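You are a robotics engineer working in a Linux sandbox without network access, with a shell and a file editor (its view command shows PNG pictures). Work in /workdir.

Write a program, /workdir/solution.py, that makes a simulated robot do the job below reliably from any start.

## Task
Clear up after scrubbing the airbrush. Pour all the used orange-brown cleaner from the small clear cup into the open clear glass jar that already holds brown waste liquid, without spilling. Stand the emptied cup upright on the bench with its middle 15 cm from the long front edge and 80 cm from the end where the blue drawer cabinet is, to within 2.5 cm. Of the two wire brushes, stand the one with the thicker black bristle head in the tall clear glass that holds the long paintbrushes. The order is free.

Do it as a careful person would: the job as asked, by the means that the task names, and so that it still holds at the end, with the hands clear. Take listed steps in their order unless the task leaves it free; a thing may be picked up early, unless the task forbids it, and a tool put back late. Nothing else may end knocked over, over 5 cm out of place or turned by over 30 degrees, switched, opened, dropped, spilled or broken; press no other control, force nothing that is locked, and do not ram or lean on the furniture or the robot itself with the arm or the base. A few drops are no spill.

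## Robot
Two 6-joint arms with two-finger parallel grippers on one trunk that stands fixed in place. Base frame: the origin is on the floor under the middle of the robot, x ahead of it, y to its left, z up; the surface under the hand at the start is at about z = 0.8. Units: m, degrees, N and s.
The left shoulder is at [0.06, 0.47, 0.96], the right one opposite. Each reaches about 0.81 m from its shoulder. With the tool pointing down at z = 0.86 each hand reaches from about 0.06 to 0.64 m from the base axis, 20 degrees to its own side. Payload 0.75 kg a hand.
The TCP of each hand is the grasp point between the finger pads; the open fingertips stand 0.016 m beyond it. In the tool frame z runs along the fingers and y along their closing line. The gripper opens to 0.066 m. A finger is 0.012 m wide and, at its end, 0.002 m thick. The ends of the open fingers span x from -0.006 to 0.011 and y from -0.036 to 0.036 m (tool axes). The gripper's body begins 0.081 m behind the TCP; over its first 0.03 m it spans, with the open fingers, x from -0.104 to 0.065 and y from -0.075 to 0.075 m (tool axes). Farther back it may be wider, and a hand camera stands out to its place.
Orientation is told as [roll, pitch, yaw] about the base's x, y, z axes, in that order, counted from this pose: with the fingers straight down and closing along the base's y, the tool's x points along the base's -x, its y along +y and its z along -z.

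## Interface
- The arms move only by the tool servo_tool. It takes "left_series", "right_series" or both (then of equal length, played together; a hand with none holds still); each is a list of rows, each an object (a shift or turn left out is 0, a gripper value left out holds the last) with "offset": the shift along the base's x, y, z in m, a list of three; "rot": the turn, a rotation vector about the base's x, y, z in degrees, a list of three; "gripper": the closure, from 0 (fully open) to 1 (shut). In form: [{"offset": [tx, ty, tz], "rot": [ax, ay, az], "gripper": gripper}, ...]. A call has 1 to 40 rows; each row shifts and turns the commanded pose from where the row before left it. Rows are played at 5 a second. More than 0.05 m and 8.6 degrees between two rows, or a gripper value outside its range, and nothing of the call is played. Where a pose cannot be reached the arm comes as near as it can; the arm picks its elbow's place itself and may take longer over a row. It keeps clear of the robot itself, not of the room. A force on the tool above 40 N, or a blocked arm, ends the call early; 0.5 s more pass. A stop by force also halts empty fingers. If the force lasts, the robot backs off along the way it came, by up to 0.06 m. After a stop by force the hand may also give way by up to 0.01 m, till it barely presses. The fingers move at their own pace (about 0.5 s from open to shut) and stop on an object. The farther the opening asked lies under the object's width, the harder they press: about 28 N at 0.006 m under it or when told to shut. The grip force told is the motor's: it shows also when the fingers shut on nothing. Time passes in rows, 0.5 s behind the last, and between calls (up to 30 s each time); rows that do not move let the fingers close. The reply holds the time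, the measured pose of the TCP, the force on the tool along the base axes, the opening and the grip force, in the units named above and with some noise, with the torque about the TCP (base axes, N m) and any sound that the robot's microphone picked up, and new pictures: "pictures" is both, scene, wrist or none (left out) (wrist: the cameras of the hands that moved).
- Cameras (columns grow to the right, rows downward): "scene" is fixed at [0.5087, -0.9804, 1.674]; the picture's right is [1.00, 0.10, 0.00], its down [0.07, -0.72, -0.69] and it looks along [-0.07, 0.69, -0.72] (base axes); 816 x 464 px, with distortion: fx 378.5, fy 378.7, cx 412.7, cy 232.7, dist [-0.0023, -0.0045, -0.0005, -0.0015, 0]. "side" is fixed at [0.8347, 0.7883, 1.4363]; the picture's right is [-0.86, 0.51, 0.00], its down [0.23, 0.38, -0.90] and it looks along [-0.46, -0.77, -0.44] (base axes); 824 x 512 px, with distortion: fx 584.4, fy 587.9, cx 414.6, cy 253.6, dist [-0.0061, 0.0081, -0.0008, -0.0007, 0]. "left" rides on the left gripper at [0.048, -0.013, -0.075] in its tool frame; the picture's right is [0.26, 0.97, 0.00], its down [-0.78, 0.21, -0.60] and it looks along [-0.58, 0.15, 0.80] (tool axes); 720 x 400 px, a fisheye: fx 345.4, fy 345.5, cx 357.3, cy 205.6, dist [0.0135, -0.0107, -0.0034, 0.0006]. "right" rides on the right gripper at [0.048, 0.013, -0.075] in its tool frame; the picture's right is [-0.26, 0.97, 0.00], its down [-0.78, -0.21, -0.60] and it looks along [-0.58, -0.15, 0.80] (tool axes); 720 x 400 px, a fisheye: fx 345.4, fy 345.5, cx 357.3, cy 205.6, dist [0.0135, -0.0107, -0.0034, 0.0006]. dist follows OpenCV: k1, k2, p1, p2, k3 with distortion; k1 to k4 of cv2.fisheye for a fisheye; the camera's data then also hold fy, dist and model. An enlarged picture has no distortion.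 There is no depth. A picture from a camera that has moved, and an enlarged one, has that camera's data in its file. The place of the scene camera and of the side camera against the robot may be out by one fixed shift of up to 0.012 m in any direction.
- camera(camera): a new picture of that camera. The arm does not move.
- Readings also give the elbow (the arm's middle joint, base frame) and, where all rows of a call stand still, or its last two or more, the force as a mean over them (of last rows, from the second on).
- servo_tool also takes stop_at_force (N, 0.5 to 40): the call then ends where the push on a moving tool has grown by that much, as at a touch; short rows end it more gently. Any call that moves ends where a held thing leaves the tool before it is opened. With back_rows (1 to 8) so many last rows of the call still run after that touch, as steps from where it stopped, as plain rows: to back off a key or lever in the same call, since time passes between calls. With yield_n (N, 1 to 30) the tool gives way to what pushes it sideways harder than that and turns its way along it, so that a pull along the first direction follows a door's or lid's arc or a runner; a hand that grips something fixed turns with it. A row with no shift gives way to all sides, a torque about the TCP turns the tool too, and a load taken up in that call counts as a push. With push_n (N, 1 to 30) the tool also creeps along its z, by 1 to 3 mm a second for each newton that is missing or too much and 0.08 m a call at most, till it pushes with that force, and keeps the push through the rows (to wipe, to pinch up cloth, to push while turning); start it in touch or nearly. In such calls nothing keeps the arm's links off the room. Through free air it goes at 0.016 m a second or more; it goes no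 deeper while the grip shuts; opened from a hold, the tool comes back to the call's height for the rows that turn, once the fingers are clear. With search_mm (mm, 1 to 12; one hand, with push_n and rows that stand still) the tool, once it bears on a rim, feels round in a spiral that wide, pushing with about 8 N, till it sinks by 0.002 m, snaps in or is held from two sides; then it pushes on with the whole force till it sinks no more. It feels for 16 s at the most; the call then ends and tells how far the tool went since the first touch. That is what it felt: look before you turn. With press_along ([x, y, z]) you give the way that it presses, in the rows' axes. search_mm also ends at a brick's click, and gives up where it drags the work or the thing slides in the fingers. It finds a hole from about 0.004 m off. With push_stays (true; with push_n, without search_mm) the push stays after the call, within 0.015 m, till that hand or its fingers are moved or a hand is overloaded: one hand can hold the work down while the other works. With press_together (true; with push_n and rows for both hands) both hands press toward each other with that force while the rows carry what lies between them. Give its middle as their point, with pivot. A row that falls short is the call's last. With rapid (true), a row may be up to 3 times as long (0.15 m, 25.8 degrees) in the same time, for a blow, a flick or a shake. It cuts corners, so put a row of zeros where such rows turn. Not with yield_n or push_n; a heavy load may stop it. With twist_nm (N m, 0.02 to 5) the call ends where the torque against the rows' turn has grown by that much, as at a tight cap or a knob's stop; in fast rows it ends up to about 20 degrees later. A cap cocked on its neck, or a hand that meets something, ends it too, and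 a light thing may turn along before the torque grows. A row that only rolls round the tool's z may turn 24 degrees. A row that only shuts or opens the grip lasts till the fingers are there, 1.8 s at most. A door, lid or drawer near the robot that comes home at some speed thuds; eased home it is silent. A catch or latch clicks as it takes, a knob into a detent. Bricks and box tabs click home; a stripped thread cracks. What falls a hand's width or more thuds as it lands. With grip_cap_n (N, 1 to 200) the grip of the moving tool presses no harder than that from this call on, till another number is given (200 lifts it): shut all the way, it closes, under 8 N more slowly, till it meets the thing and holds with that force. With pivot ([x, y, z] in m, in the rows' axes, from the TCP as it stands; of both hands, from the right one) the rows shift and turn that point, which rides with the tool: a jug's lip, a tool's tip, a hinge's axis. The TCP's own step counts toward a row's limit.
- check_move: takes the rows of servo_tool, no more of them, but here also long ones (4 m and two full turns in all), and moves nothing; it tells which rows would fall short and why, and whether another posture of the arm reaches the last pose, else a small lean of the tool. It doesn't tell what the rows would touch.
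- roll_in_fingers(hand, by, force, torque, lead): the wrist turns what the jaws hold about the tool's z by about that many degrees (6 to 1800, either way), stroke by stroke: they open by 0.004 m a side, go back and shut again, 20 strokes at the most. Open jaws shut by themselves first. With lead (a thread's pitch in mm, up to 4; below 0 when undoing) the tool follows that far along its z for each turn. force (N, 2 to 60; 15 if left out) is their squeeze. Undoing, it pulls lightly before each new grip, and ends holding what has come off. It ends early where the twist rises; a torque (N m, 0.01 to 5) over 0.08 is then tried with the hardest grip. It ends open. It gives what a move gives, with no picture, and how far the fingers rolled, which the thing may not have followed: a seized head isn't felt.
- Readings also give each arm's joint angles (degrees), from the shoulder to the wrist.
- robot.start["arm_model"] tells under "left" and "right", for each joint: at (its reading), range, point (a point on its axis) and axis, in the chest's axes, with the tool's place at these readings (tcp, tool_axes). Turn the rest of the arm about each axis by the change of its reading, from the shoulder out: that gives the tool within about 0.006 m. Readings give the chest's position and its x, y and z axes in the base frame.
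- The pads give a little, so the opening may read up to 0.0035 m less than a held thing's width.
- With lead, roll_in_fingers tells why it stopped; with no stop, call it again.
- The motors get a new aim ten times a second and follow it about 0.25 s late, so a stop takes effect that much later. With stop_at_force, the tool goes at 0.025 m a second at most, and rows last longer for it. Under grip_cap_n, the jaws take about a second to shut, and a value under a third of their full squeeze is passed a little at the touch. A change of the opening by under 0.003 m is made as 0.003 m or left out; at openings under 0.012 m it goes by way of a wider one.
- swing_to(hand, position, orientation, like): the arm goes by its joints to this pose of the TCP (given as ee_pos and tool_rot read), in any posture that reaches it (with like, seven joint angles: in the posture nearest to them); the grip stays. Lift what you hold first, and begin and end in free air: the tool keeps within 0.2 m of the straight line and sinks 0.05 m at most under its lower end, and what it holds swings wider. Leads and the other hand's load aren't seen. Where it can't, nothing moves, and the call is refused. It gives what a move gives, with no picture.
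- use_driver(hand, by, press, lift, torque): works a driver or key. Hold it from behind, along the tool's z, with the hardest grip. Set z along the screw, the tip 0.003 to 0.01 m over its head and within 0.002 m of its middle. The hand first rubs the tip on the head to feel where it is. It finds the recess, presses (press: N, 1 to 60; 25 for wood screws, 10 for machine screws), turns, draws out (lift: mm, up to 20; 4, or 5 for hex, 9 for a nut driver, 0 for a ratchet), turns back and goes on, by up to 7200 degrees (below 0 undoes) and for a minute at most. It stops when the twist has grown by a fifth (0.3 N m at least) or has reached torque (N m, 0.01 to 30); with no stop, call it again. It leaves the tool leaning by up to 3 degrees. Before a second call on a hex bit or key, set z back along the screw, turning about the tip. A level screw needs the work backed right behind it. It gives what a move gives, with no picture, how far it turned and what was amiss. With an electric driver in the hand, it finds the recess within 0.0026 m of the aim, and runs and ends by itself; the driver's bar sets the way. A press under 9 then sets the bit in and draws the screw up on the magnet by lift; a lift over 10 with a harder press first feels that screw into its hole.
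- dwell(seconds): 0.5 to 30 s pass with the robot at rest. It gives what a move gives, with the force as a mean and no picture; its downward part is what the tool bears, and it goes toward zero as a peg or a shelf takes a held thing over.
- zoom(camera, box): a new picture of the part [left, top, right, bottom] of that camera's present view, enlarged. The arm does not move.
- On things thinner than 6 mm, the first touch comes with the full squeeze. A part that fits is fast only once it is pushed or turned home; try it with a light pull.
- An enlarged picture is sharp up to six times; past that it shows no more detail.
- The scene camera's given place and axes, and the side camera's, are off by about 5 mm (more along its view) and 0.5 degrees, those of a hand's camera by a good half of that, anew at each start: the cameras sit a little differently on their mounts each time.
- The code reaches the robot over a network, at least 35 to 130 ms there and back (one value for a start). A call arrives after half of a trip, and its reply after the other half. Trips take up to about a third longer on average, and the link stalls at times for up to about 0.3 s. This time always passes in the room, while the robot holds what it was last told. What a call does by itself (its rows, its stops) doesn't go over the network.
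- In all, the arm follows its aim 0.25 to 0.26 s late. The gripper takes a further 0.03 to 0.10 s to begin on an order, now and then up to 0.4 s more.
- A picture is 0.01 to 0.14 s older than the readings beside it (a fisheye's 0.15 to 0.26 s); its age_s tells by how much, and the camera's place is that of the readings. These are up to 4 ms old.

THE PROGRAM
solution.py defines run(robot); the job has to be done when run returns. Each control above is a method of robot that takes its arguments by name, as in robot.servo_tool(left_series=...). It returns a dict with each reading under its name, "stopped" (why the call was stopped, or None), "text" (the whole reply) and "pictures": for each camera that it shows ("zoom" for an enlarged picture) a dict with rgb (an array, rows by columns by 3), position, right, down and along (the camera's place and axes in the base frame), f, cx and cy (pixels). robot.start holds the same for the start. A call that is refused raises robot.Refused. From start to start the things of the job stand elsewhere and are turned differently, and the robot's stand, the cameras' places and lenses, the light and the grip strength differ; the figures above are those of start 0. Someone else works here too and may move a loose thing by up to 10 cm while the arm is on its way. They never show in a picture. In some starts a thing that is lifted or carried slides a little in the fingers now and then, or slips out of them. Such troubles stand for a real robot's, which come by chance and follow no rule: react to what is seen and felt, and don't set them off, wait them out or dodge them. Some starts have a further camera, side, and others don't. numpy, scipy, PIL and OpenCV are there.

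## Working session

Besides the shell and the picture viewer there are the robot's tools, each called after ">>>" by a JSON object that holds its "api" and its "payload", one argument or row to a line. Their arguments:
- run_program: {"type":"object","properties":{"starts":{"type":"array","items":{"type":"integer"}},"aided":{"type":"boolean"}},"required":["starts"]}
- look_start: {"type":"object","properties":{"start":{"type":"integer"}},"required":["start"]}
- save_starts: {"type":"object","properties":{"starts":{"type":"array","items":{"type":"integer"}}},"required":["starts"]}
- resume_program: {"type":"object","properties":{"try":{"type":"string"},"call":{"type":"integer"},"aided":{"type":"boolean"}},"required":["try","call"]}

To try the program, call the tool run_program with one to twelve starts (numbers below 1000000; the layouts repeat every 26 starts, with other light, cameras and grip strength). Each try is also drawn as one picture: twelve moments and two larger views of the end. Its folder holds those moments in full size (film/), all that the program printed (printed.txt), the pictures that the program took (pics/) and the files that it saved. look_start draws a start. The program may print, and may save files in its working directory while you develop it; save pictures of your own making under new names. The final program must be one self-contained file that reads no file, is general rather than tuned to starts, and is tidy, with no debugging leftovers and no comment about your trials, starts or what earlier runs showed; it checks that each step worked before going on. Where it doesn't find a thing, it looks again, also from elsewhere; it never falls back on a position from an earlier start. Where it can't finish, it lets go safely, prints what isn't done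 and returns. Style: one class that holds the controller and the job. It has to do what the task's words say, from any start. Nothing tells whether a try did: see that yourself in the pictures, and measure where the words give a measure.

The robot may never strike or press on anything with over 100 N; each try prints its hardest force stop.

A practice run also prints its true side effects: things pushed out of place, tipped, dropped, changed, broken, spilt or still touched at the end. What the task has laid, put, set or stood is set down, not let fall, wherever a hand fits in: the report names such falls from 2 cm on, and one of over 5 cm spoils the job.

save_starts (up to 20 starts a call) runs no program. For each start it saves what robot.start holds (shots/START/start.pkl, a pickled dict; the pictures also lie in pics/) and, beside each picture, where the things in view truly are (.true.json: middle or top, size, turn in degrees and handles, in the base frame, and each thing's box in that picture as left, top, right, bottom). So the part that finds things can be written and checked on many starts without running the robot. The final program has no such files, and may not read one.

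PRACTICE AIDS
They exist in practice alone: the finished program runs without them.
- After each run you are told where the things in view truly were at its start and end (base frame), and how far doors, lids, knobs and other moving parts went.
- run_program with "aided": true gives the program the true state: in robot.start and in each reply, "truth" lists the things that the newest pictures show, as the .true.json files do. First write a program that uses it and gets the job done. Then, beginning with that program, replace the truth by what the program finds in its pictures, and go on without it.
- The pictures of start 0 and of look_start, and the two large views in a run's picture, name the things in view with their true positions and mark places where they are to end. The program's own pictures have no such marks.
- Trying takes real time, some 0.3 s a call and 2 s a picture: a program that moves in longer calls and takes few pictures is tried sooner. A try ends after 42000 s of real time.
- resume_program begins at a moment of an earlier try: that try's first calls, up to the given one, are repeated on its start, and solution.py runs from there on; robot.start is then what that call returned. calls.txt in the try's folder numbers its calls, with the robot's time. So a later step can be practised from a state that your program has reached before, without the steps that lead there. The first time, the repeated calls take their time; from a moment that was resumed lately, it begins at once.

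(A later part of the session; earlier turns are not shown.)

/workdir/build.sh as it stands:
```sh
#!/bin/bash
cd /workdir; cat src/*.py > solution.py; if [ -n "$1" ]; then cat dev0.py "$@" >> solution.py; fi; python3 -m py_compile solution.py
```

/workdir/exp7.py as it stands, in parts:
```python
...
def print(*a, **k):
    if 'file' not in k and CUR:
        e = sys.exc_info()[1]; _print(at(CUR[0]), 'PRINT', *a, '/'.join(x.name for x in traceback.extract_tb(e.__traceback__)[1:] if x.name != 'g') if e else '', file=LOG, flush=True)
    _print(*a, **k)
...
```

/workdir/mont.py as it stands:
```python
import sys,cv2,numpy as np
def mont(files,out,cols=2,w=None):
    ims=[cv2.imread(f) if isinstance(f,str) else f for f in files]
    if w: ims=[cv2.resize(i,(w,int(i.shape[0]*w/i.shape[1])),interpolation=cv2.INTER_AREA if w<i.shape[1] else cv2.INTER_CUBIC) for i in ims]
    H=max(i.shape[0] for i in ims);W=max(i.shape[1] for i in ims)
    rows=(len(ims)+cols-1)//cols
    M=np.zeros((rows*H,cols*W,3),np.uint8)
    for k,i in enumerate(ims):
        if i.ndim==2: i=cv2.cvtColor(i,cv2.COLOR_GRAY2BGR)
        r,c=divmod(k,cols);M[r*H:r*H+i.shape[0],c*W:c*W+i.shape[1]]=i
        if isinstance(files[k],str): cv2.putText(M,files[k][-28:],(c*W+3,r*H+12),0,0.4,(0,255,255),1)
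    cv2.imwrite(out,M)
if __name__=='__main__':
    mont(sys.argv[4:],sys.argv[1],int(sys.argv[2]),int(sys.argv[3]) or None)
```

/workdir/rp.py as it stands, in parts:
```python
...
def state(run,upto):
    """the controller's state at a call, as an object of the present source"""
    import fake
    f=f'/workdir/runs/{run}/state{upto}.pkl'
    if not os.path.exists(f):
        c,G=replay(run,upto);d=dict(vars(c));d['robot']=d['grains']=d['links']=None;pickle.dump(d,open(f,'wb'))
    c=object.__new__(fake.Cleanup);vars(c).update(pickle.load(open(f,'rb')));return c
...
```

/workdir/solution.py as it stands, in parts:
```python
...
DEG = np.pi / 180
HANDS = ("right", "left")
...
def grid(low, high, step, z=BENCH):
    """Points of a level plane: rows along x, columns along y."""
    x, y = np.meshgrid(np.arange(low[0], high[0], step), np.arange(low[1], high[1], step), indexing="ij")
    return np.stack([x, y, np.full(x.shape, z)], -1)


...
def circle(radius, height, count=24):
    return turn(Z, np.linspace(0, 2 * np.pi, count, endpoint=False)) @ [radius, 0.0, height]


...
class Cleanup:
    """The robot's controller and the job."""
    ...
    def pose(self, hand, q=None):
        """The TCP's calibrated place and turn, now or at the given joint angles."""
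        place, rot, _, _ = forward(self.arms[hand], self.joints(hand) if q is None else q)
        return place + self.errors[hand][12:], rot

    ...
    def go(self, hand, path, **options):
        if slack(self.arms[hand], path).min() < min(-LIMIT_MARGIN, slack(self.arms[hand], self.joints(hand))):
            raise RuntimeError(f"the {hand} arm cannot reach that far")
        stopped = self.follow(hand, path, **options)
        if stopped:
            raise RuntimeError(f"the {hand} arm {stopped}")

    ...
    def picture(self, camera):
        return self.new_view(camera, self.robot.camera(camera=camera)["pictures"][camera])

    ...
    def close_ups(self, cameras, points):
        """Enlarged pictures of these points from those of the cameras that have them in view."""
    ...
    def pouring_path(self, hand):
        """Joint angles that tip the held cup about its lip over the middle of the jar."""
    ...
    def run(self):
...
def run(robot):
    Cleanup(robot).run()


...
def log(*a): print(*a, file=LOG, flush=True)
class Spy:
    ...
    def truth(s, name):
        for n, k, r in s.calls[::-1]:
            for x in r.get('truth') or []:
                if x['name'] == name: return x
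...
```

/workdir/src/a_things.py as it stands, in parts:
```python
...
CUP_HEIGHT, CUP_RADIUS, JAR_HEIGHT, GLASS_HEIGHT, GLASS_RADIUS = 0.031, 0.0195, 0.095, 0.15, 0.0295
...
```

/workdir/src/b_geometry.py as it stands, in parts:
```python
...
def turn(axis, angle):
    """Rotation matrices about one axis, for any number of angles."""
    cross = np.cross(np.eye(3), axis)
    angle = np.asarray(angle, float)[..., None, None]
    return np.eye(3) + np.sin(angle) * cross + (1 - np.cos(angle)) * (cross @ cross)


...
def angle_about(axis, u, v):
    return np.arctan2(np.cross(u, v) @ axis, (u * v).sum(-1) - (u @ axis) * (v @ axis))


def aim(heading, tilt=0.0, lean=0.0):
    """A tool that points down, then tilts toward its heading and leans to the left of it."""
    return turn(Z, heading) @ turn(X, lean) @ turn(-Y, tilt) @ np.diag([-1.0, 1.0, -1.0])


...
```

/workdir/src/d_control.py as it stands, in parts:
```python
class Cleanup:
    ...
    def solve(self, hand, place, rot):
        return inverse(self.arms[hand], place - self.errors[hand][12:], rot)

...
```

```bash
cd /workdir; cat dev0.py exp7.py rp.py fr.py ed.py; ls runs; df -h /workdir | tail -1; nproc
```

```text
import pickle, time, sys, traceback
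np.set_printoptions(precision=4, suppress=True, linewidth=200)
LOG = open('log.txt', 'w')
def log(*a): print(*a, file=LOG, flush=True)
class Spy:
    def __init__(s, r): s.r = r; s.start = r.start; s.Refused = r.Refused; s.calls = [('start', {}, r.start)]; s.t = 0
    def __getattr__(s, n):
        def f(**k):
            r = getattr(s.r, n)(**k); s.calls.append((n, k, {**r, 'pictures': {c: {**p, 'rgb': None} for c, p in r.get('pictures', {}).items()}})); s.t = r.get('time', s.t)
            if r.get('stopped'): log('   STOP call', len(s.calls) - 1, r['stopped'])
            for l in r['text'].split('\n'):
                if n in ('servo_tool', 'dwell') and not l.startswith(('left', 'right', 'chest', 'time', 'stop')): log('   TEXT call', len(s.calls) - 1, l[:200])
            return r
        return f
    def truth(s, name):
        for n, k, r in s.calls[::-1]:
            for x in r.get('truth') or []:
                if x['name'] == name: return x
def show(c, h, tag):
    p, R = c.pose(h); r = c.reading
    log(f'{tag} call {len(c.robot.calls)-1} t {r["time"]}', p, 'q', np.round(c.joints(h) / DEG), 'F', r[h + '_wrist_force'], 'w', r[h + '_width'], r[h + '_finger_force'])
def errs(c):
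    for h in HANDS: log('  err', h, np.round(c.errors[h][:9] / DEG, 1), np.round(c.errors[h][9:] * 1e3, 1))
def run(robot):
    spy = Spy(robot); t = time.time()
    try: trial(Cleanup(spy), spy)
    except Exception: log(traceback.format_exc()); print(traceback.format_exc()[-400:])
    finally:
        log('real', time.time() - t, 'cpu', time.process_time()); pickle.dump(spy.calls, open('calls.pkl', 'wb'))
NAMES = {'cup': 'small plastic cup', 'jar': 'waste jar', 'glass': 'tall glass', 'brush': 'big cleaning brush'}
NOSIDE = True
def at(c): return f'[{len(c.robot.calls) - 1} t{c.robot.t:.0f}]'
def true_place(c, name):
    t = c.robot.truth(NAMES[name])
    if not t: return np.zeros(3), X, {'yaw': 0, 'tilt': 0, 'centre': np.zeros(3), 'foot_top_z': 0}
    p = np.r_[t['centre'][:2], BENCH]; d = turn(Z, (t['yaw'] - 90) * DEG) @ X
    if name == 'brush': p = p - .0355 * d
    return p, d, t
def wrap(owner, name, after=None, before=None):
    f = owner[name] if isinstance(owner, dict) else getattr(owner, name)
    def g(*a, **k):
        if before: before(*a, **k)
        r = f(*a, **k)
        if after: after(r, *a, **k)
        return r
    owner.__setitem__(name, g) if isinstance(owner, dict) else setattr(owner, name, g)
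FITS = []; CUR = []
wrap(globals(), 'best_fit', lambda r, n, V, *a: FITS.append((V[0].camera[:2] if len(V) == 1 else len(V), r)))
def flush(p):
    o = ' | '.join(f'{k} {((f.spot - p)[:2] * 1e3).round()} {f.score:.2f}' for k, f in FITS); FITS.clear(); return o
wrap(globals(), 'likely_spots', lambda r, n, *a: log(at(CUR[0]), 'likely', n, flush(true_place(CUR[0], n)[0])))
def ex(r, c, n, spot, hand=None):
    p = true_place(c, n)[0]; log(at(c), 'examine', n, hand, ((spot - p)[:2] * 1e3).round(), '->', r and ((r.place - p)[:2] * 1e3).round(), ':', flush(p))
wrap(Cleanup, 'examine', ex)
wrap(globals(), 'wire_way', lambda r, V, h, a: log('     wire', r is not None and round(angle_about(Z, true_place(CUR[0], 'brush')[1], r) / DEG)))
wrap(globals(), 'paintbrush_sides', lambda r, *a: log('     sides', np.sort((angle_about(Z, X, r) / DEG - true_place(CUR[0], 'glass')[2]['yaw'] + 20) % 360 - 20).round().astype(int)))
LAST = {}
wrap(globals(), 'outline_fit', lambda r, V, P, *a, **k: LAST.__setitem__(id(P), r[0].max()))
wrap(globals(), 'head_fit', lambda r, V, *a: LAST.__setitem__('head', {v.camera: round(x, 2) for v, x in zip(V, r[0].max(1))}))
def intool(c, h, n):
    p, R = c.pose(h); t = true_place(c, n)[2]; return f'{((t["centre"] - p) @ R * 1e3).round()} tilt {t["tilt"]} z {t["foot_top_z"]} w {c.opening(h)}'
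wrap(Cleanup, 'see_cup_in_hand', lambda r, c, h: log(at(c), 'cup in hand', (c.arms[h].point * 1e3).round(1), round(c.arms[h].slant / DEG), f'{LAST[id(PROFILES["cup"])]:.2f} floor {LAST[id(CUP_FLOOR)]:.2f}', intool(c, h, 'cup')))
def bih(r, c, h):
    p, R = c.pose(h); c.close_ups([h], p + R @ c.arms[h].point + box(*[(-.015, .015)] * 3, 1)); log(at(c), 'brush in hand', (c.arms[h].point * 1e3).round(1), round(c.arms[h].slant / DEG), intool(c, h, 'brush'))
wrap(Cleanup, 'see_brush_in_hand', bih)
wrap(Cleanup, 'see_brush_in_glass', lambda r, c, h: log(at(c), 'in glass', LAST['head'], true_place(c, 'brush')[2]))
wrap(Cleanup, 'seize', lambda r, c, h, n, s: log(at(c), 'seized', h, n, intool(c, h, n)))
wrap(Cleanup, 'release', None, lambda c, h, s: log(at(c), 'release', h, intool(c, h, c.arms[h].held)))
_print = print
def print(*a, **k):
    if 'file' not in k and CUR:
        e = sys.exc_info()[1]; _print(at(CUR[0]), 'PRINT', *a, '/'.join(x.name for x in traceback.extract_tb(e.__traceback__)[1:] if x.name != 'g') if e else '', file=LOG, flush=True)
    _print(*a, **k)
def run(robot):
    spy = Spy(robot); t = time.time()
    if NOSIDE: spy.start = {**spy.start, 'pictures': {k: v for k, v in spy.start['pictures'].items() if k != 'side'}}
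    try: CUR[:] = [Cleanup(spy)]; CUR[0].run()
    except Exception: log(traceback.format_exc()); _print(traceback.format_exc()[-400:])
    finally:
        import resource
        errs(CUR[0]); log('real', time.time() - t, 'cpu', time.process_time(), 'MB', resource.getrusage(0).ru_maxrss / 1e3, 'goal', CUR[0].goal)
        if type(robot).__name__ != 'Replay': pickle.dump(spy.calls, open('calls.pkl', 'wb'))
# replay a recorded dev run offline with that run's own solution.py (or the present one)
import pickle,glob,cv2,os,numpy as np
class Halt(BaseException): pass
class Replay:
    class Refused(Exception): pass
    def __init__(s,run,upto):
        s.C=pickle.load(open(f'/workdir/runs/{run}/calls.pkl','rb'));s.start=s.C[0][2];s.i=0;s.upto=upto
        s.fs=[f for f in sorted(glob.glob(f'/workdir/runs/{run}/pics/*.png')) if '/000_' not in f]
    def __getattr__(s,n):
        def f(**k):
            s.i+=1
            if s.i>s.upto or s.i>=len(s.C): raise Halt()
            m,kk,r=s.C[s.i]
            if m!=n: print('diverged at',s.i,m,n);raise Halt()
            if n in('camera','zoom'): r={**r,'pictures':{c:{**p,'rgb':cv2.imread(s.fs.pop(0))[...,::-1].copy()} for c,p in r['pictures'].items()}}
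            return r
        return f
def replay(run,upto=10**9,own=True,hook=None):
    G={'__name__':'sol'};os.chdir('/workdir/v');exec(compile(open(f'/workdir/runs/{run}/solution.py' if own else '/workdir/solution.py').read(),'sol','exec'),G)
    if hook: hook(G)
    try: G['run'](Replay(run,upto))
    except Halt: pass
    os.chdir('/workdir');return G['CUR'][0],G
def state(run,upto):
    """the controller's state at a call, as an object of the present source"""
    import fake
    f=f'/workdir/runs/{run}/state{upto}.pkl'
    if not os.path.exists(f):
        c,G=replay(run,upto);d=dict(vars(c));d['robot']=d['grains']=d['links']=None;pickle.dump(d,open(f,'wb'))
    c=object.__new__(fake.Cleanup);vars(c).update(pickle.load(open(f,'rb')));return c
def pics(run,a,b):
    C=pickle.load(open(f'/workdir/runs/{run}/calls.pkl','rb'));fs=[f for f in sorted(glob.glob(f'/workdir/runs/{run}/pics/*.png')) if '/000_' not in f]
    return [(i,k['camera'],n,f) for (i,n,k),f in zip([(i,n,k) for i,(n,k,r) in enumerate(C) if n in('camera','zoom')],fs) if a<=i<=b]
if __name__=='__main__':
    import sys
    from mont import mont
    P=pics(sys.argv[1],int(sys.argv[2]),int(sys.argv[3]));P=[p for p in P if not sys.argv[4:] or p[1] in sys.argv[4:]];print([p[:3] for p in P]);mont([p[3] for p in P],'v/a.png',4,460)
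import pickle,sys,numpy as np
C=pickle.load(open(f'runs/{sys.argv[1]}/calls.pkl','rb'))
for i in range(int(sys.argv[2]),int(sys.argv[3])+1):
    n,k,r=C[i]
    if n=='servo_tool':
        h=[x for x in k if x.endswith('series')][0][:-7];rows=k[h+'_series']
        print(i,h[0],len(rows),r['time'],r[h+'_ee_pos'],np.round(r[h+'_joint angles']).astype(int),'F',r[h+'_wrist_force'],r[h+'_width'],r[h+'_finger_force'],(np.sum([x.get('offset',[0,0,0]) for x in rows],0)*1e3).round(1),'STOP' if r['stopped'] else '')
def sub(p,a,b):
    p='/workdir/src/'+p;s=open(p).read();assert s.count(a)==1,(s.count(a),a);open(p,'w').write(s.replace(a,b))
def span(p,a,b,new):
    p='/workdir/src/'+p;s=open(p).read();assert s.count(a)==1,(s.count(a),a);i=s.index(a);j=s.index(b,i+1) if b else len(s);open(p,'w').write(s[:i]+new+s[j:])
003_start0
004_start13
004_start4
004_start7
005_start5
006_start0
007_start0
008_start1
008_start16
008_start2
008_start20
008_start3
008_start4
008_start6
008_start8
009_start1
009_start10
009_start16
009_start4
009_start5
009_start7
009_start8
009_start9
/dev/vda        252G  4.3G   77G   6% /
2
```

```bash
cd /workdir && cat sim.py fake.py; cat runs/009_start8/printed.txt | tail -20; ls runs/009_start8; sed -n 195,240p runs/009_start8/calls.txt | cut -c1-200
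```

```text
# kinematic stand-in for the robot, to test planning offline
from fake import *
import json,sys,time,traceback
class Kin(Cleanup):
    def __init__(c,s,rng=None):
        st=pickle.load(open(f'shots/{s}/start.pkl','rb'));c.q=None;c.w={h:.066 for h in HANDS}
        super().__init__(SimpleNamespace(start=st,dwell=lambda **k:st,Refused=KeyError));c.q={h:c.read_pose(h)[2] for h in HANDS};T={}
        for f in glob.glob(f'shots/{s}/pics/*.true.json'):
            for t in json.load(open(f))['things']: T[t['name']]=t
        top=np.array(T['front bench strip']['top']);c.goal=top+.01*X;d=top-[.38,-.15,.8];c.rows=0;c.out=[];c.high=0
        c.places={'cup':np.array([.667,-.152,.8])+d,'brush':np.array([.448,-.05,.8])+d,'jar':np.r_[T['waste jar']['centre'][:2],.8],'glass':np.r_[T['tall glass']['centre'][:2],.8]};c.handle=-X;yaw=T['tall glass']['yaw']
        if rng:
            n=rng.choice(list(c.places));c.out.append(n)
            while 1:
                p=c.places[n]+turn(Z,rng.uniform(0,7))@X*rng.uniform(.04,.1)
                if p[0]>.29+d[0]+(.07 if n=='brush' else 0) and p[0]<(.72 if n=='cup' else .53)+d[0] and all(norm(p-o)>.08 for k,o in c.places.items() if k!=n) and (n=='brush' or norm(p-c.goal)>.08): break
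            c.places[n]=p
            if n=='glass': yaw=rng.uniform(0,360)
            if n=='brush': c.handle=turn(Z,rng.uniform(0,7))@X
        c.paintbrushes=turn(Z,(yaw+np.array([18,49,97,134])[:,None]+[-5,5]).ravel()*DEG)@X
        c.plane=grid((.12,-1.1),(.82,.8),.0015);P=c.plane-d;m=(P[...,0]>.24)&(P[...,0]<.545)&(P[...,1]>-.95)&(P[...,1]<.65)
        c.bare=cv2.distanceTransform(m.astype(np.uint8),cv2.DIST_L2,3)*.0015
    def joints(c,h): return c.q[h] if c.q else c.read_pose(h)[2]
    def opening(c,h): return c.w[h]
    def grip(c,h,o,force=200): c.w[h]=o or (.035 if force==6 else .0076)
    def follow(c,h,path,chunk=12,**k): c.q[h]=path[-1];c.rows+=len(path)
    def look(c,h): pass
    def confirm(c,*a,**k): pass
    def see_cup_in_hand(c,h): return True
    def see_brush_in_hand(c,h): pass
    def see_brush_in_glass(c,*h): return True
    def seize(c,h,n,sh):
        R=c.pose(h)[1];c.out.append(f'{h[0]}:{n} tilt {np.arcsin(-R[2,0])/DEG:.0f} lean {np.arcsin(R[2,1])/DEG:.0f} hd {angle_about(Z,Y,R[:,1])/DEG:.0f} gap {c.clearance(h,c.q[h],["bench",n])*1e3:.0f}');super().seize(h,n,sh)
    def release(c,h,spot):
        p,R=c.pose(h)
        c.out.append(f'fall {(p+R@c.arms[h].load[-1])[2]*100-81.3:.1f} gap {c.glass_gap(c.body(h,c.q[h],.0135)).min()*1e3:.1f}' if spot is c.places['glass'] else f'at {spot[:2].round(2)}');super().release(h,spot)
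if __name__=='__main__':
    rng=np.random.default_rng(int(sys.argv[1])) if int(sys.argv[1]) else None
    for s in map(int,sys.argv[2:]) if sys.argv[2:] else range(26):
        c=Kin(s,rng);t=time.time()
        for h in HANDS: c.park(h)
        for f in (c.stand_brush,c.empty_cup,c.stand_cup):
            try: f()
            except RuntimeError as e:
                c.out.append('FAIL '+str(e)+' '+'/'.join(x.name for x in traceback.extract_tb(e.__traceback__)[1:]))
                for a in c.arms.values():
                    if a.held=='brush': a.held=None;a.load=np.zeros((0,3))
        print(s,' | '.join(c.out),c.rows,f'{time.time()-t:.0f}s',flush=True)
    import resource;print('MB',resource.getrusage(0).ru_maxrss/1e3)
import pickle,glob,numpy as np
from types import SimpleNamespace
exec(''.join(open(f).read() for f in sorted(glob.glob('/workdir/src/*.py'))))
np.set_printoptions(precision=4, suppress=True, linewidth=200)
def shot(s): return Cleanup(SimpleNamespace(start=pickle.load(open(f'/workdir/shots/{s}/start.pkl','rb'))))
The job is done.
calls.pkl
calls.txt
film
film.png
log.txt
pics
printed.txt
solution.py
195 334.1 s servo_tool
196 336.0 s servo_tool
197 336.1 s zoom
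198 338.3 s servo_tool
199 339.4 s dwell
200 339.4 s camera
201 343.3 s servo_tool
202 346.7 s servo_tool
203 347.7 s dwell
204 347.8 s camera
205 348.3 s zoom
206 348.6 s zoom
207 348.7 s zoom
208 348.8 s zoom
209 350.7 s servo_tool
210 351.6 s servo_tool
211 352.6 s servo_tool
212 355.0 s servo_tool
213 355.0 s zoom
214 355.1 s zoom
215 355.1 s zoom
216 358.9 s servo_tool
217 362.4 s servo_tool
218 366.0 s servo_tool
219 369.3 s servo_tool
220 372.9 s dwell
221 376.8 s servo_tool
222 380.8 s servo_tool
223 382.0 s servo_tool
224 382.0 s zoom
225 386.7 s servo_tool
226 388.4 s servo_tool
227 389.5 s dwell
228 389.5 s camera
229 390.1 s zoom
230 391.5 s servo_tool
231 392.5 s servo_tool
232 394.2 s servo_tool
233 396.6 s servo_tool
234 399.0 s servo_tool
235 401.3 s servo_tool
236 404.1 s servo_tool
237 406.9 s servo_tool
238 407.9 s dwell
239 408.0 s camera
240 408.5 s zoom
```

```bash
cd /workdir && cat > emb.py <<'EOF'
# python3 emb.py RUN CALL devfile : build solution.py with the controller's state at that call embedded
import sys,pickle,base64,zlib,subprocess,numpy as np
from rp import state
c=state(sys.argv[1],int(sys.argv[2]))
d={k:v for k,v in vars(c).items() if k in('arms','errors','tints','goal','places','missing','paintbrushes','handle')}
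d['bare']=(c.bare[::4,::4]*1e3).clip(0,255).astype(np.uint8)
open('v/emb.py','w').write(f'''
import base64,zlib
def restore(robot):
    c=Cleanup(robot);d=pickle.loads(zlib.decompress(base64.b64decode({base64.b64encode(zlib.compress(pickle.dumps(d)))!r})))
    for k in('errors','tints'): d[k]={{**getattr(c,k),**d[k]}}
    for h in HANDS: d['arms'][h]=Record(**{{**vars(c.arms[h]),**vars(d['arms'][h])}})
    vars(c).update(d);c.plane=grid((0.12,-1.1),(0.82,0.8),.0015)[::4,::4];c.bare=c.bare/1e3
    for k in('scene','side','left','right'):
        try: c.errors.setdefault(k,np.zeros(15));c.tints.setdefault(k,1.);c.first[k]=c.picture(k)
        except robot.Refused: del c.errors[k]
    return c
''')
subprocess.run(['./build.sh','v/emb.py',*sys.argv[3:]])
EOF
cat > exp8.py <<'EOF'
def trial(c, spy):
    c = restore(spy); h = 'right'
    path = c.pouring_path(h)
    pts = c.places['jar'] + np.vstack([circle(.05, 0), circle(.05, .15)])
    def shot(tag):
        V = c.close_ups(['side', 'scene', 'right'], pts); p, R = c.pose(h)
        log(tag, spy.t, len(spy.calls), 'tip', (c.arms[h].slant - np.arctan2(-R[2, 0], -R[2, 2])) / DEG, {k: v for k, v in spy.truth('small plastic cup').items() if k in ('centre', 'tilt')}, spy.truth('waste jar')['centre'])
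    shot('a')
    for k in range(9, len(path), 6):
        c.go(h, path[k:k + 6]); shot(k)
    c.robot.dwell(seconds=3); shot('dw')
    c.go(h, path[-2::-2], chunk=18); shot('back')
EOF
time python3 emb.py 009_start8 215 exp8.py; ls -la solution.py; ls runs/009_start8/pics | head -8
```

```text
-rw-r--r-- 1 agent agent 95240 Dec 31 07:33 solution.py
000_left.json
000_left.png
000_right.json
000_right.png
000_scene.json
000_scene.png
000_side.json
000_side.png
real	1m47.681s
user	1m46.435s
sys	0m0.703s
```

>>> {"api": "resume_program", "payload": {
  "try": "009_start8",
  "call": 215,
  "aided": true
}}

```text
start 8: the program ran to its end; ended at 389 s after 56 calls; force stops 0; side effects: cleaner cup is still touched; something was spilt; picture: runs/010_start8/film.png
truly, at the start (base frame, m): small plastic cup middle [0.617, -0.152, 0.816], turned -90.0 degrees; waste jar middle [0.427, -0.275, 0.847], turned -162.0 degrees; front bench strip top [0.33, -0.15, 0.8], turned -90.0 degrees; big cleaning brush middle [0.362, -0.05, 0.804], turned -90.0 degrees; tall glass middle [0.307, 0.138, 0.875], turned 57.0 degrees; art brush middle [0.287, 0.135, 0.924], turned 151.0 degrees; art brush middle [0.287, 0.147, 0.926], turned 155.0 degrees; art brush middle [0.301, 0.159, 0.926], turned 107.0 degrees; art brush middle [0.312, 0.158, 0.926], turned 75.0 degrees; airbrush handle middle [0.557, -0.076, 0.806], turned -6.0 degrees
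truly, at the end (base frame, m): small plastic cup middle [0.418, -0.256, 0.926], turned 179.0 degrees; waste jar middle [0.427, -0.275, 0.847], turned -162.0 degrees; front bench strip top [0.33, -0.15, 0.8], turned -90.0 degrees; tall glass middle [0.307, 0.138, 0.875], turned 57.0 degrees; small cleaning brush middle [0.574, -0.217, 0.803], turned -51.0 degrees; wooden clay tool middle [0.624, -0.299, 0.805], turned -94.0 degrees; airbrush handle middle [0.557, -0.076, 0.806], turned -6.0 degrees; steel pick middle [0.631, -0.317, 0.803], turned -85.0 degrees; sculpting spatula middle [0.639, -0.327, 0.802], turned -84.0 degrees; airbrush body middle [0.606, -0.097, 0.808], turned 101.0 degrees; paper towel middle [0.625, -0.131, 0.803], its own corners [[0.5, 0.006, 0.8], [0.497, -0.248, 0.8], [0.749, -0.277, 0.8], [0.744, -0.01, 0.833]], 100% lying open; blue paintbrush middle [0.639, -0.236, 0.803], turned -57.0 degrees; pliers handle middle [0.654, -0.348, 0.806], turned to -0.0 degrees (shut 0.0, open 28.0); waste jar cap middle [0.53, -0.49, 0.806], turned -90.0 degrees; pliers middle [0.647, -0.363, 0.805], turned -73.0 degrees; makeup sponge middle [0.688, -0.254, 0.806]
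truly, parts that move: pliers handle turns from 0 (shut) to 28 (open) degrees: -0 at the start, -0 to -0 on the way, -0 at the end; turntable plate turns from 0 (shut) to 360 (open) degrees: 0 at the start, 0 to 0 on the way, 0 at the end; spray trigger slides from 0 (shut) to 3 (open) mm: -0 at the start, -0 to -0 on the way, -0 at the end; regulator knob turns from 0 (shut) to 280 (open) degrees: 0 at the start, 0 to 0 on the way, 0 at the end; compressor power key slides from 0 (shut) to 2 (open) mm: -0 at the start, -0 to -0 on the way, -0 at the end
```

```bash
cd /workdir && cat runs/010_start8/log.txt; ls runs/010_start8/pics/*.png | head -50 | tr '\n' ' '; python3 - <<'EOF'
import glob
from mont import mont
fs=[f for f in sorted(glob.glob('runs/010_start8/pics/*zoom*.png')) if '/000' not in f]
print(len(fs))
mont(fs[0::3],'v/a.png',6,320);mont(fs[2::3],'v/b.png',4,460)
EOF
```

```text
a 0 8 tip 20.219461670289476 {'centre': [0.414, -0.255, 0.923], 'tilt': 24} [0.427, -0.275, 0.847]
9 357.8 12 tip 29.00084422287611 {'centre': [0.413, -0.254, 0.923], 'tilt': 32} [0.427, -0.275, 0.847]
15 360.0 16 tip 38.41500641361015 {'centre': [0.416, -0.253, 0.929], 'tilt': 42} [0.427, -0.275, 0.847]
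21 362.2 20 tip 47.324297757354266 {'centre': [0.416, -0.253, 0.931], 'tilt': 51} [0.427, -0.275, 0.847]
27 364.4 24 tip 56.27630328618822 {'centre': [0.417, -0.254, 0.929], 'tilt': 60} [0.427, -0.275, 0.847]
33 366.5 28 tip 65.42046101096332 {'centre': [0.417, -0.257, 0.927], 'tilt': 69} [0.427, -0.275, 0.847]
39 368.7 32 tip 73.97423842073987 {'centre': [0.421, -0.259, 0.927], 'tilt': 77} [0.427, -0.275, 0.847]
45 370.9 36 tip 83.16661915111735 {'centre': [0.421, -0.262, 0.929], 'tilt': 86} [0.427, -0.275, 0.847]
51 373.1 40 tip 98.41955660752899 {'centre': [0.424, -0.267, 0.933], 'tilt': 102} [0.427, -0.275, 0.847]
57 375.3 44 tip 116.18298864381211 {'centre': [0.429, -0.274, 0.935], 'tilt': 119} [0.427, -0.275, 0.847]
63 376.5 48 tip 119.41722663331126 {'centre': [0.428, -0.274, 0.935], 'tilt': 123} [0.427, -0.275, 0.847]
dw 380.2 52 tip 119.41722663331126 {'centre': [0.429, -0.274, 0.935], 'tilt': 123} [0.427, -0.275, 0.847]
back 388.4 57 tip -0.47279893000751294 {'centre': [0.418, -0.256, 0.926], 'tilt': 3} [0.427, -0.275, 0.847]
real 180.3074827194214 cpu 2.480204157
runs/010_start8/pics/248_zoom.png runs/010_start8/pics/249_scene.png runs/010_start8/pics/250_side.png runs/010_start8/pics/251_left.png runs/010_start8/pics/252_right.png runs/010_start8/pics/253_zoom.png runs/010_start8/pics/254_zoom.png runs/010_start8/pics/255_zoom.png runs/010_start8/pics/257_zoom.png runs/010_start8/pics/258_zoom.png runs/010_start8/pics/259_zoom.png runs/010_start8/pics/261_zoom.png runs/010_start8/pics/262_zoom.png runs/010_start8/pics/263_zoom.png runs/010_start8/pics/265_zoom.png runs/010_start8/pics/266_zoom.png runs/010_start8/pics/267_zoom.png runs/010_start8/pics/269_zoom.png runs/010_start8/pics/270_zoom.png runs/010_start8/pics/271_zoom.png runs/010_start8/pics/273_zoom.png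 runs/010_start8/pics/274_zoom.png runs/010_start8/pics/275_zoom.png runs/010_start8/pics/277_zoom.png runs/010_start8/pics/278_zoom.png runs/010_start8/pics/279_zoom.png runs/010_start8/pics/281_zoom.png runs/010_start8/pics/282_zoom.png runs/010_start8/pics/283_zoom.png runs/010_start8/pics/285_zoom.png runs/010_start8/pics/286_zoom.png runs/010_start8/pics/287_zoom.png runs/010_start8/pics/290_zoom.png runs/010_start8/pics/291_zoom.png runs/010_start8/pics/292_zoom.png runs/010_start8/pics/294_zoom.png runs/010_start8/pics/295_zoom.png runs/010_start8/pics/296_zoom.png runs/010_start8/pics/298_zoom.png runs/010_start8/pics/299_zoom.png runs/010_start8/pics/300_zoom.png runs/010_start8/pics/303_zoom.png runs/010_start8/pics/304_zoom.png runs/010_start8/pics/305_zoom.png 40
```

View /workdir/v/a.png

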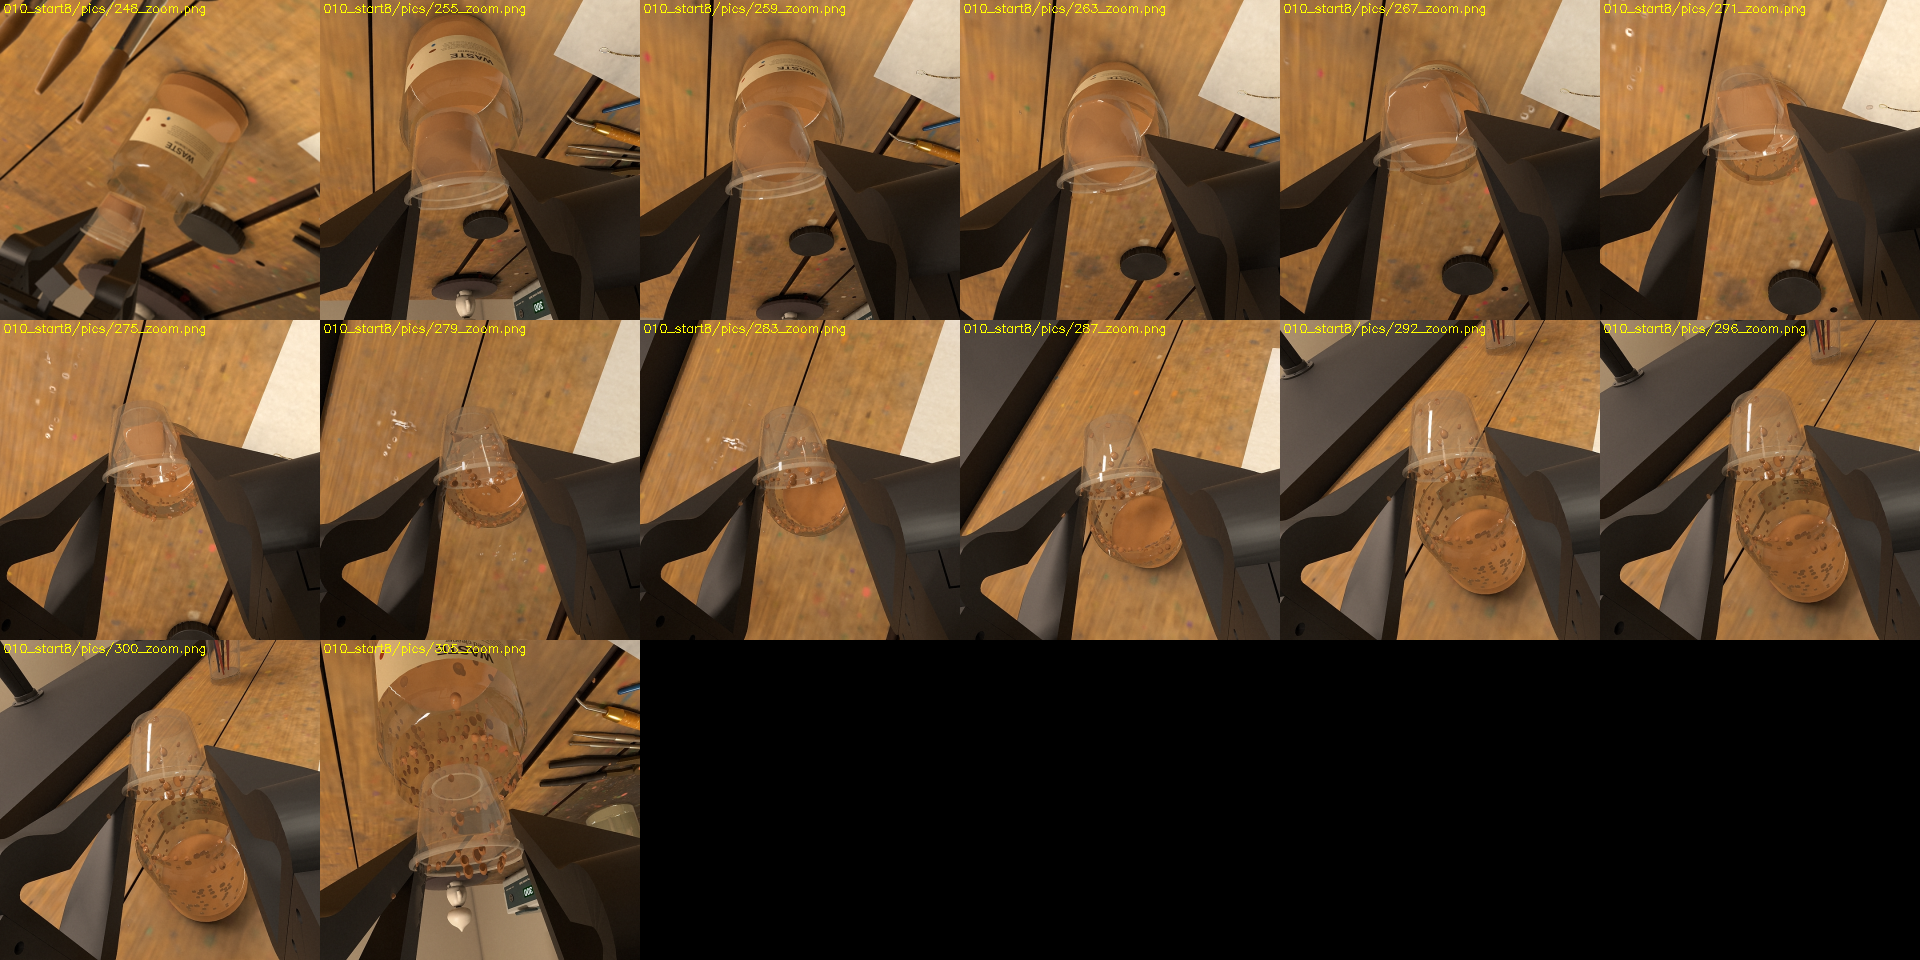

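```bash
cd /workdir && python3 - <<'EOF'
import glob
from mont import mont
fs=[f for f in sorted(glob.glob('runs/010_start8/pics/*zoom*.png')) if '/000' not in f][1:]
mont(fs[0::3][2:8]+fs[1::3][2:8],'v/a.png',6,330);mont(fs[2::3][3:7],'v/b.png',2,720)
EOF
```

```text
(no output)
```

View /workdir/v/a.png

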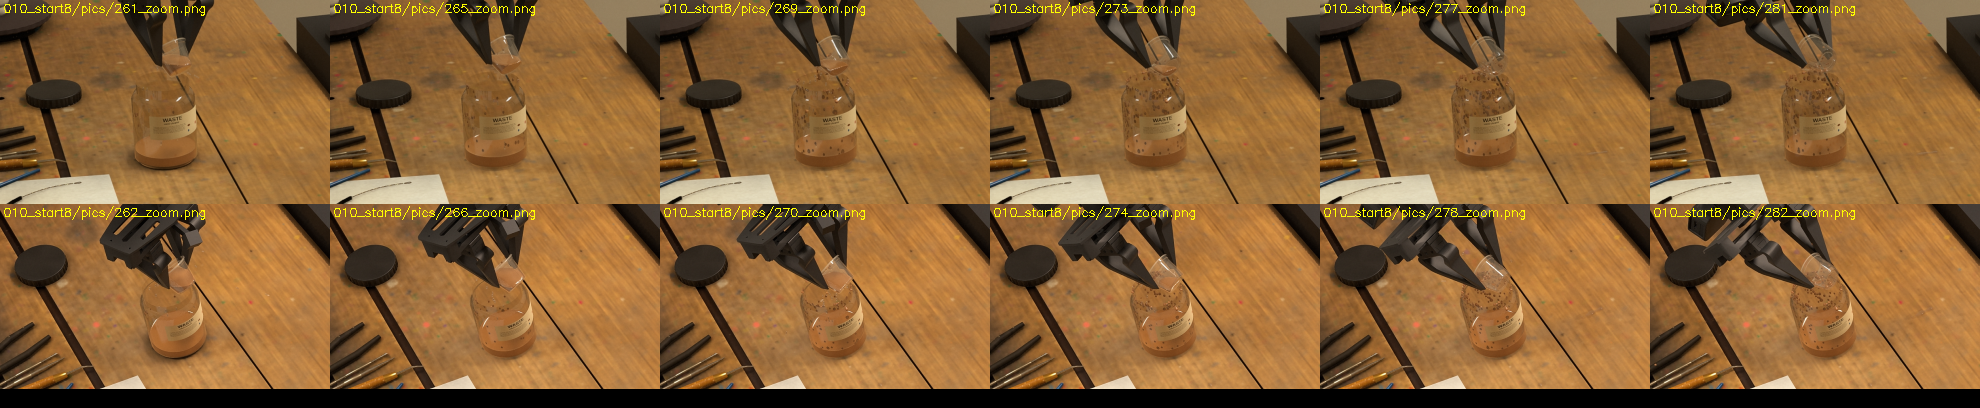

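View /workdir/v/b.png

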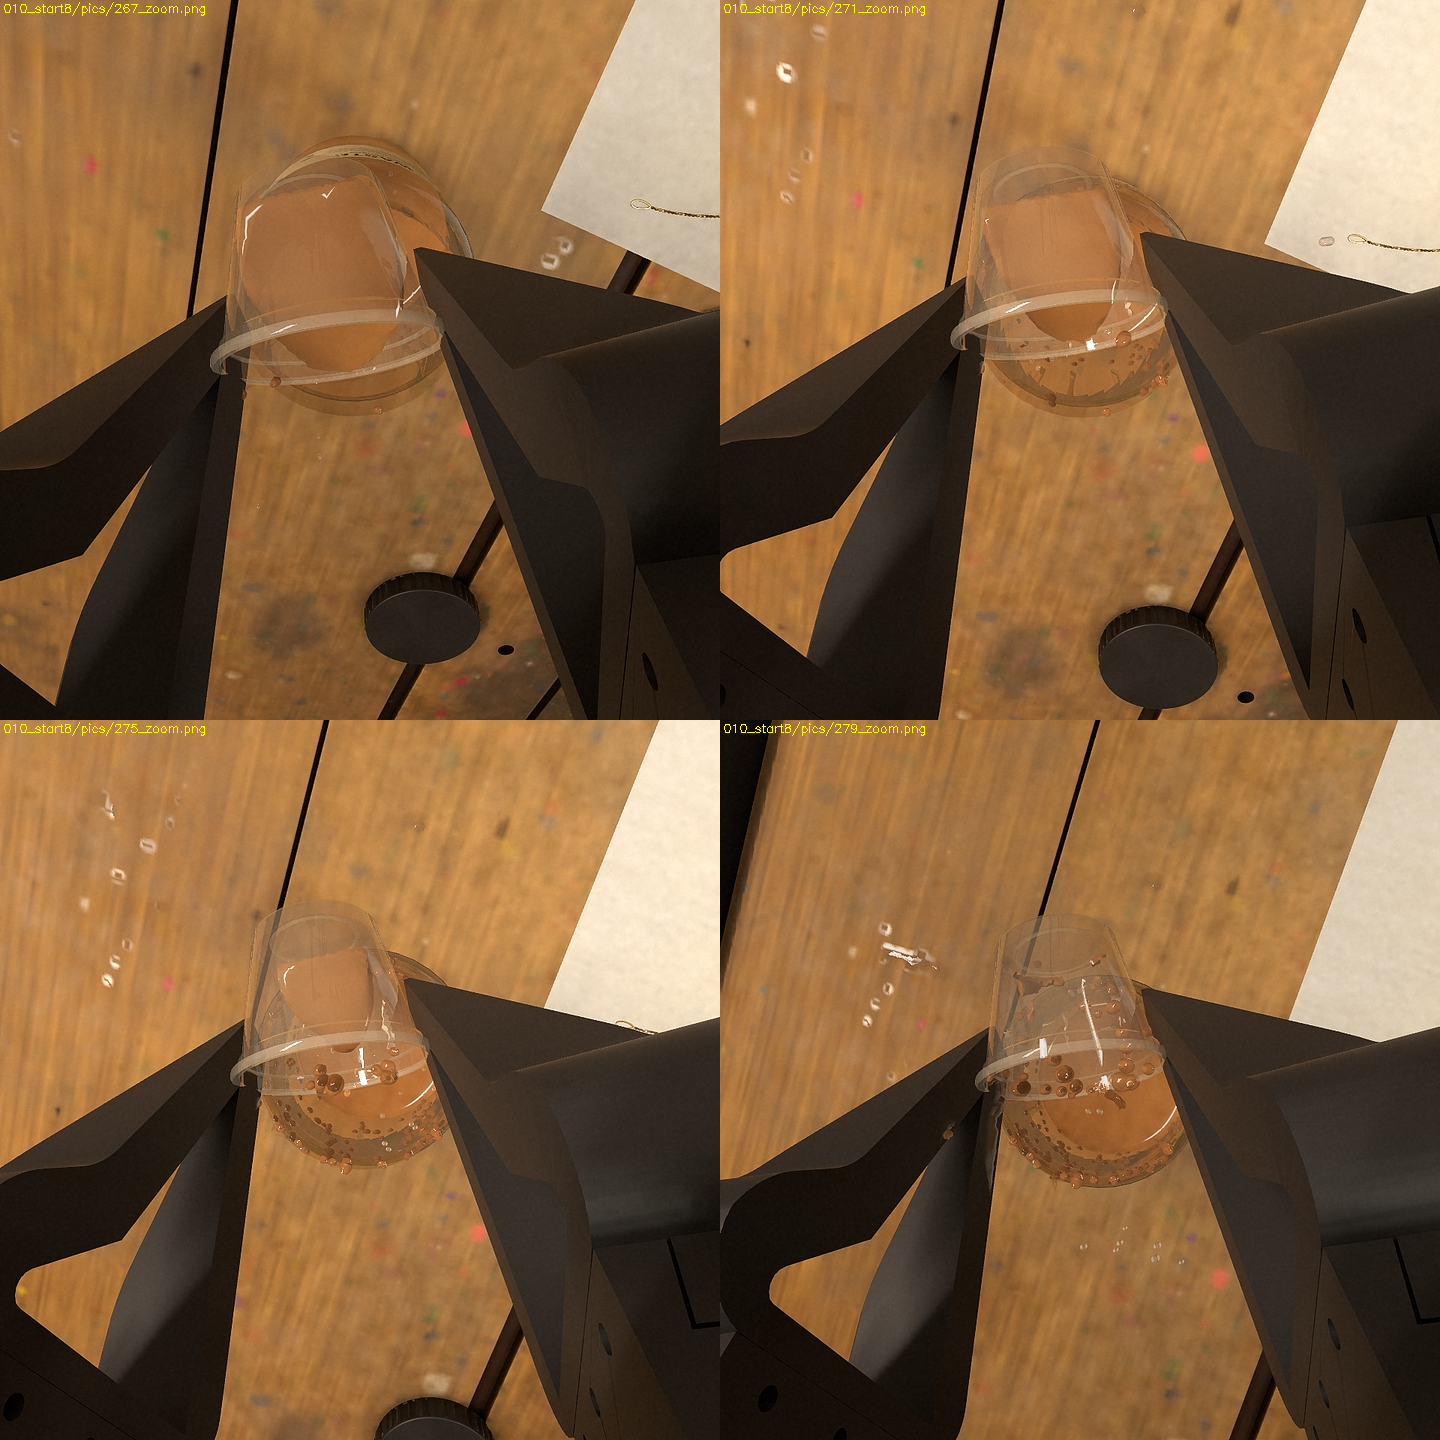

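```bash
cd /workdir && cat > exp8.py <<'EOF'
def pour(c, h, tips, ahead_of, height_of):
    arm = c.arms[h]; p, R = c.pose(h); hd = angle_about(Z, Y, R[:, 1]); ahead = turn(Z, hd) @ X; tip = np.radians(tips)
    lip = c.places['jar'] + (JAR_HEIGHT + np.interp(tips, *height_of) / 1e3)[:, None] * Z + (np.interp(tips, *ahead_of) / 1e3)[:, None] * ahead
    rim = lip + CUP_RADIUS * (np.sin(tip)[:, None] * Z - np.cos(tip)[:, None] * ahead); rot = aim(hd, arm.slant - tip)
    return c.solve(h, rim - rot @ arm.point, rot)
def trial(c, spy):
    c = restore(spy); h = 'right'
    pts = c.places['jar'] + np.vstack([circle(.03, .02), circle(.03, .12)])
    servo = c.servo; c.servo = lambda hand, rows, **k: servo(hand, rows[:-1], **k)
    P = lambda t: pour(c, h, np.array(t, float), ([0], [0]), ([0, 20, 40, 75], [40, 37, 30, 14]))
    c.go(h, P(range(22, 39, 2)))
    c.go(h, P([42, 48, 54]))
    for cam in ['right', 'side', 'right', 'side', 'right', 'side']: c.close_ups([cam], pts)
    c.go(h, P([60, 66, 72]))
    for cam in ['side', 'right', 'side', 'right', 'side', 'right']: c.close_ups([cam], pts)
    c.go(h, P(range(78, 121, 6))); c.close_ups(['side', 'right'], pts)
EOF
python3 emb.py 009_start8 215 exp8.py
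```

```text
(no output)
```

>>> {"api": "resume_program", "payload": {
  "try": "009_start8",
  "call": 215
}}

```text
start 8: the program ran to its end; ended at 364 s after 22 calls; force stops 0; side effects: cleaner cup tipped; cleaner cup is still touched; picture: runs/011_start8/film.png
truly, at the start (base frame, m): small plastic cup middle [0.617, -0.152, 0.816], turned -90.0 degrees; waste jar middle [0.427, -0.275, 0.847], turned -162.0 degrees; front bench strip top [0.33, -0.15, 0.8], turned -90.0 degrees; big cleaning brush middle [0.362, -0.05, 0.804], turned -90.0 degrees; tall glass middle [0.307, 0.138, 0.875], turned 57.0 degrees; art brush middle [0.287, 0.135, 0.924], turned 151.0 degrees; art brush middle [0.287, 0.147, 0.926], turned 155.0 degrees; art brush middle [0.301, 0.159, 0.926], turned 107.0 degrees; art brush middle [0.312, 0.158, 0.926], turned 75.0 degrees; airbrush handle middle [0.557, -0.076, 0.806], turned -6.0 degrees
truly, at the end (base frame, m): small plastic cup middle [0.426, -0.274, 0.933], turned -134.0 degrees; waste jar middle [0.427, -0.275, 0.847], turned -162.0 degrees; front bench strip top [0.33, -0.15, 0.8], turned -90.0 degrees; tall glass middle [0.307, 0.138, 0.875], turned 57.0 degrees; small cleaning brush middle [0.574, -0.217, 0.803], turned -51.0 degrees; wooden clay tool middle [0.624, -0.299, 0.805], turned -94.0 degrees; steel pick middle [0.631, -0.317, 0.803], turned -85.0 degrees; sculpting spatula middle [0.639, -0.327, 0.802], turned -84.0 degrees; waste jar cap middle [0.53, -0.49, 0.806], turned -90.0 degrees; pliers handle middle [0.654, -0.348, 0.806], turned to -0.0 degrees (shut 0.0, open 28.0); blue paintbrush middle [0.639, -0.236, 0.803], turned -57.0 degrees; pliers middle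 [0.647, -0.363, 0.805], turned -73.0 degrees; airbrush handle middle [0.557, -0.076, 0.806], turned -6.0 degrees; paper towel middle [0.625, -0.131, 0.803], its own corners [[0.5, 0.006, 0.8], [0.497, -0.248, 0.8], [0.749, -0.277, 0.8], [0.744, -0.01, 0.833]], 100% lying open; airbrush body middle [0.606, -0.097, 0.808], turned 101.0 degrees; makeup sponge middle [0.688, -0.254, 0.806]
truly, parts that move: pliers handle turns from 0 (shut) to 28 (open) degrees: -0 at the start, -0 to -0 on the way, -0 at the end
```

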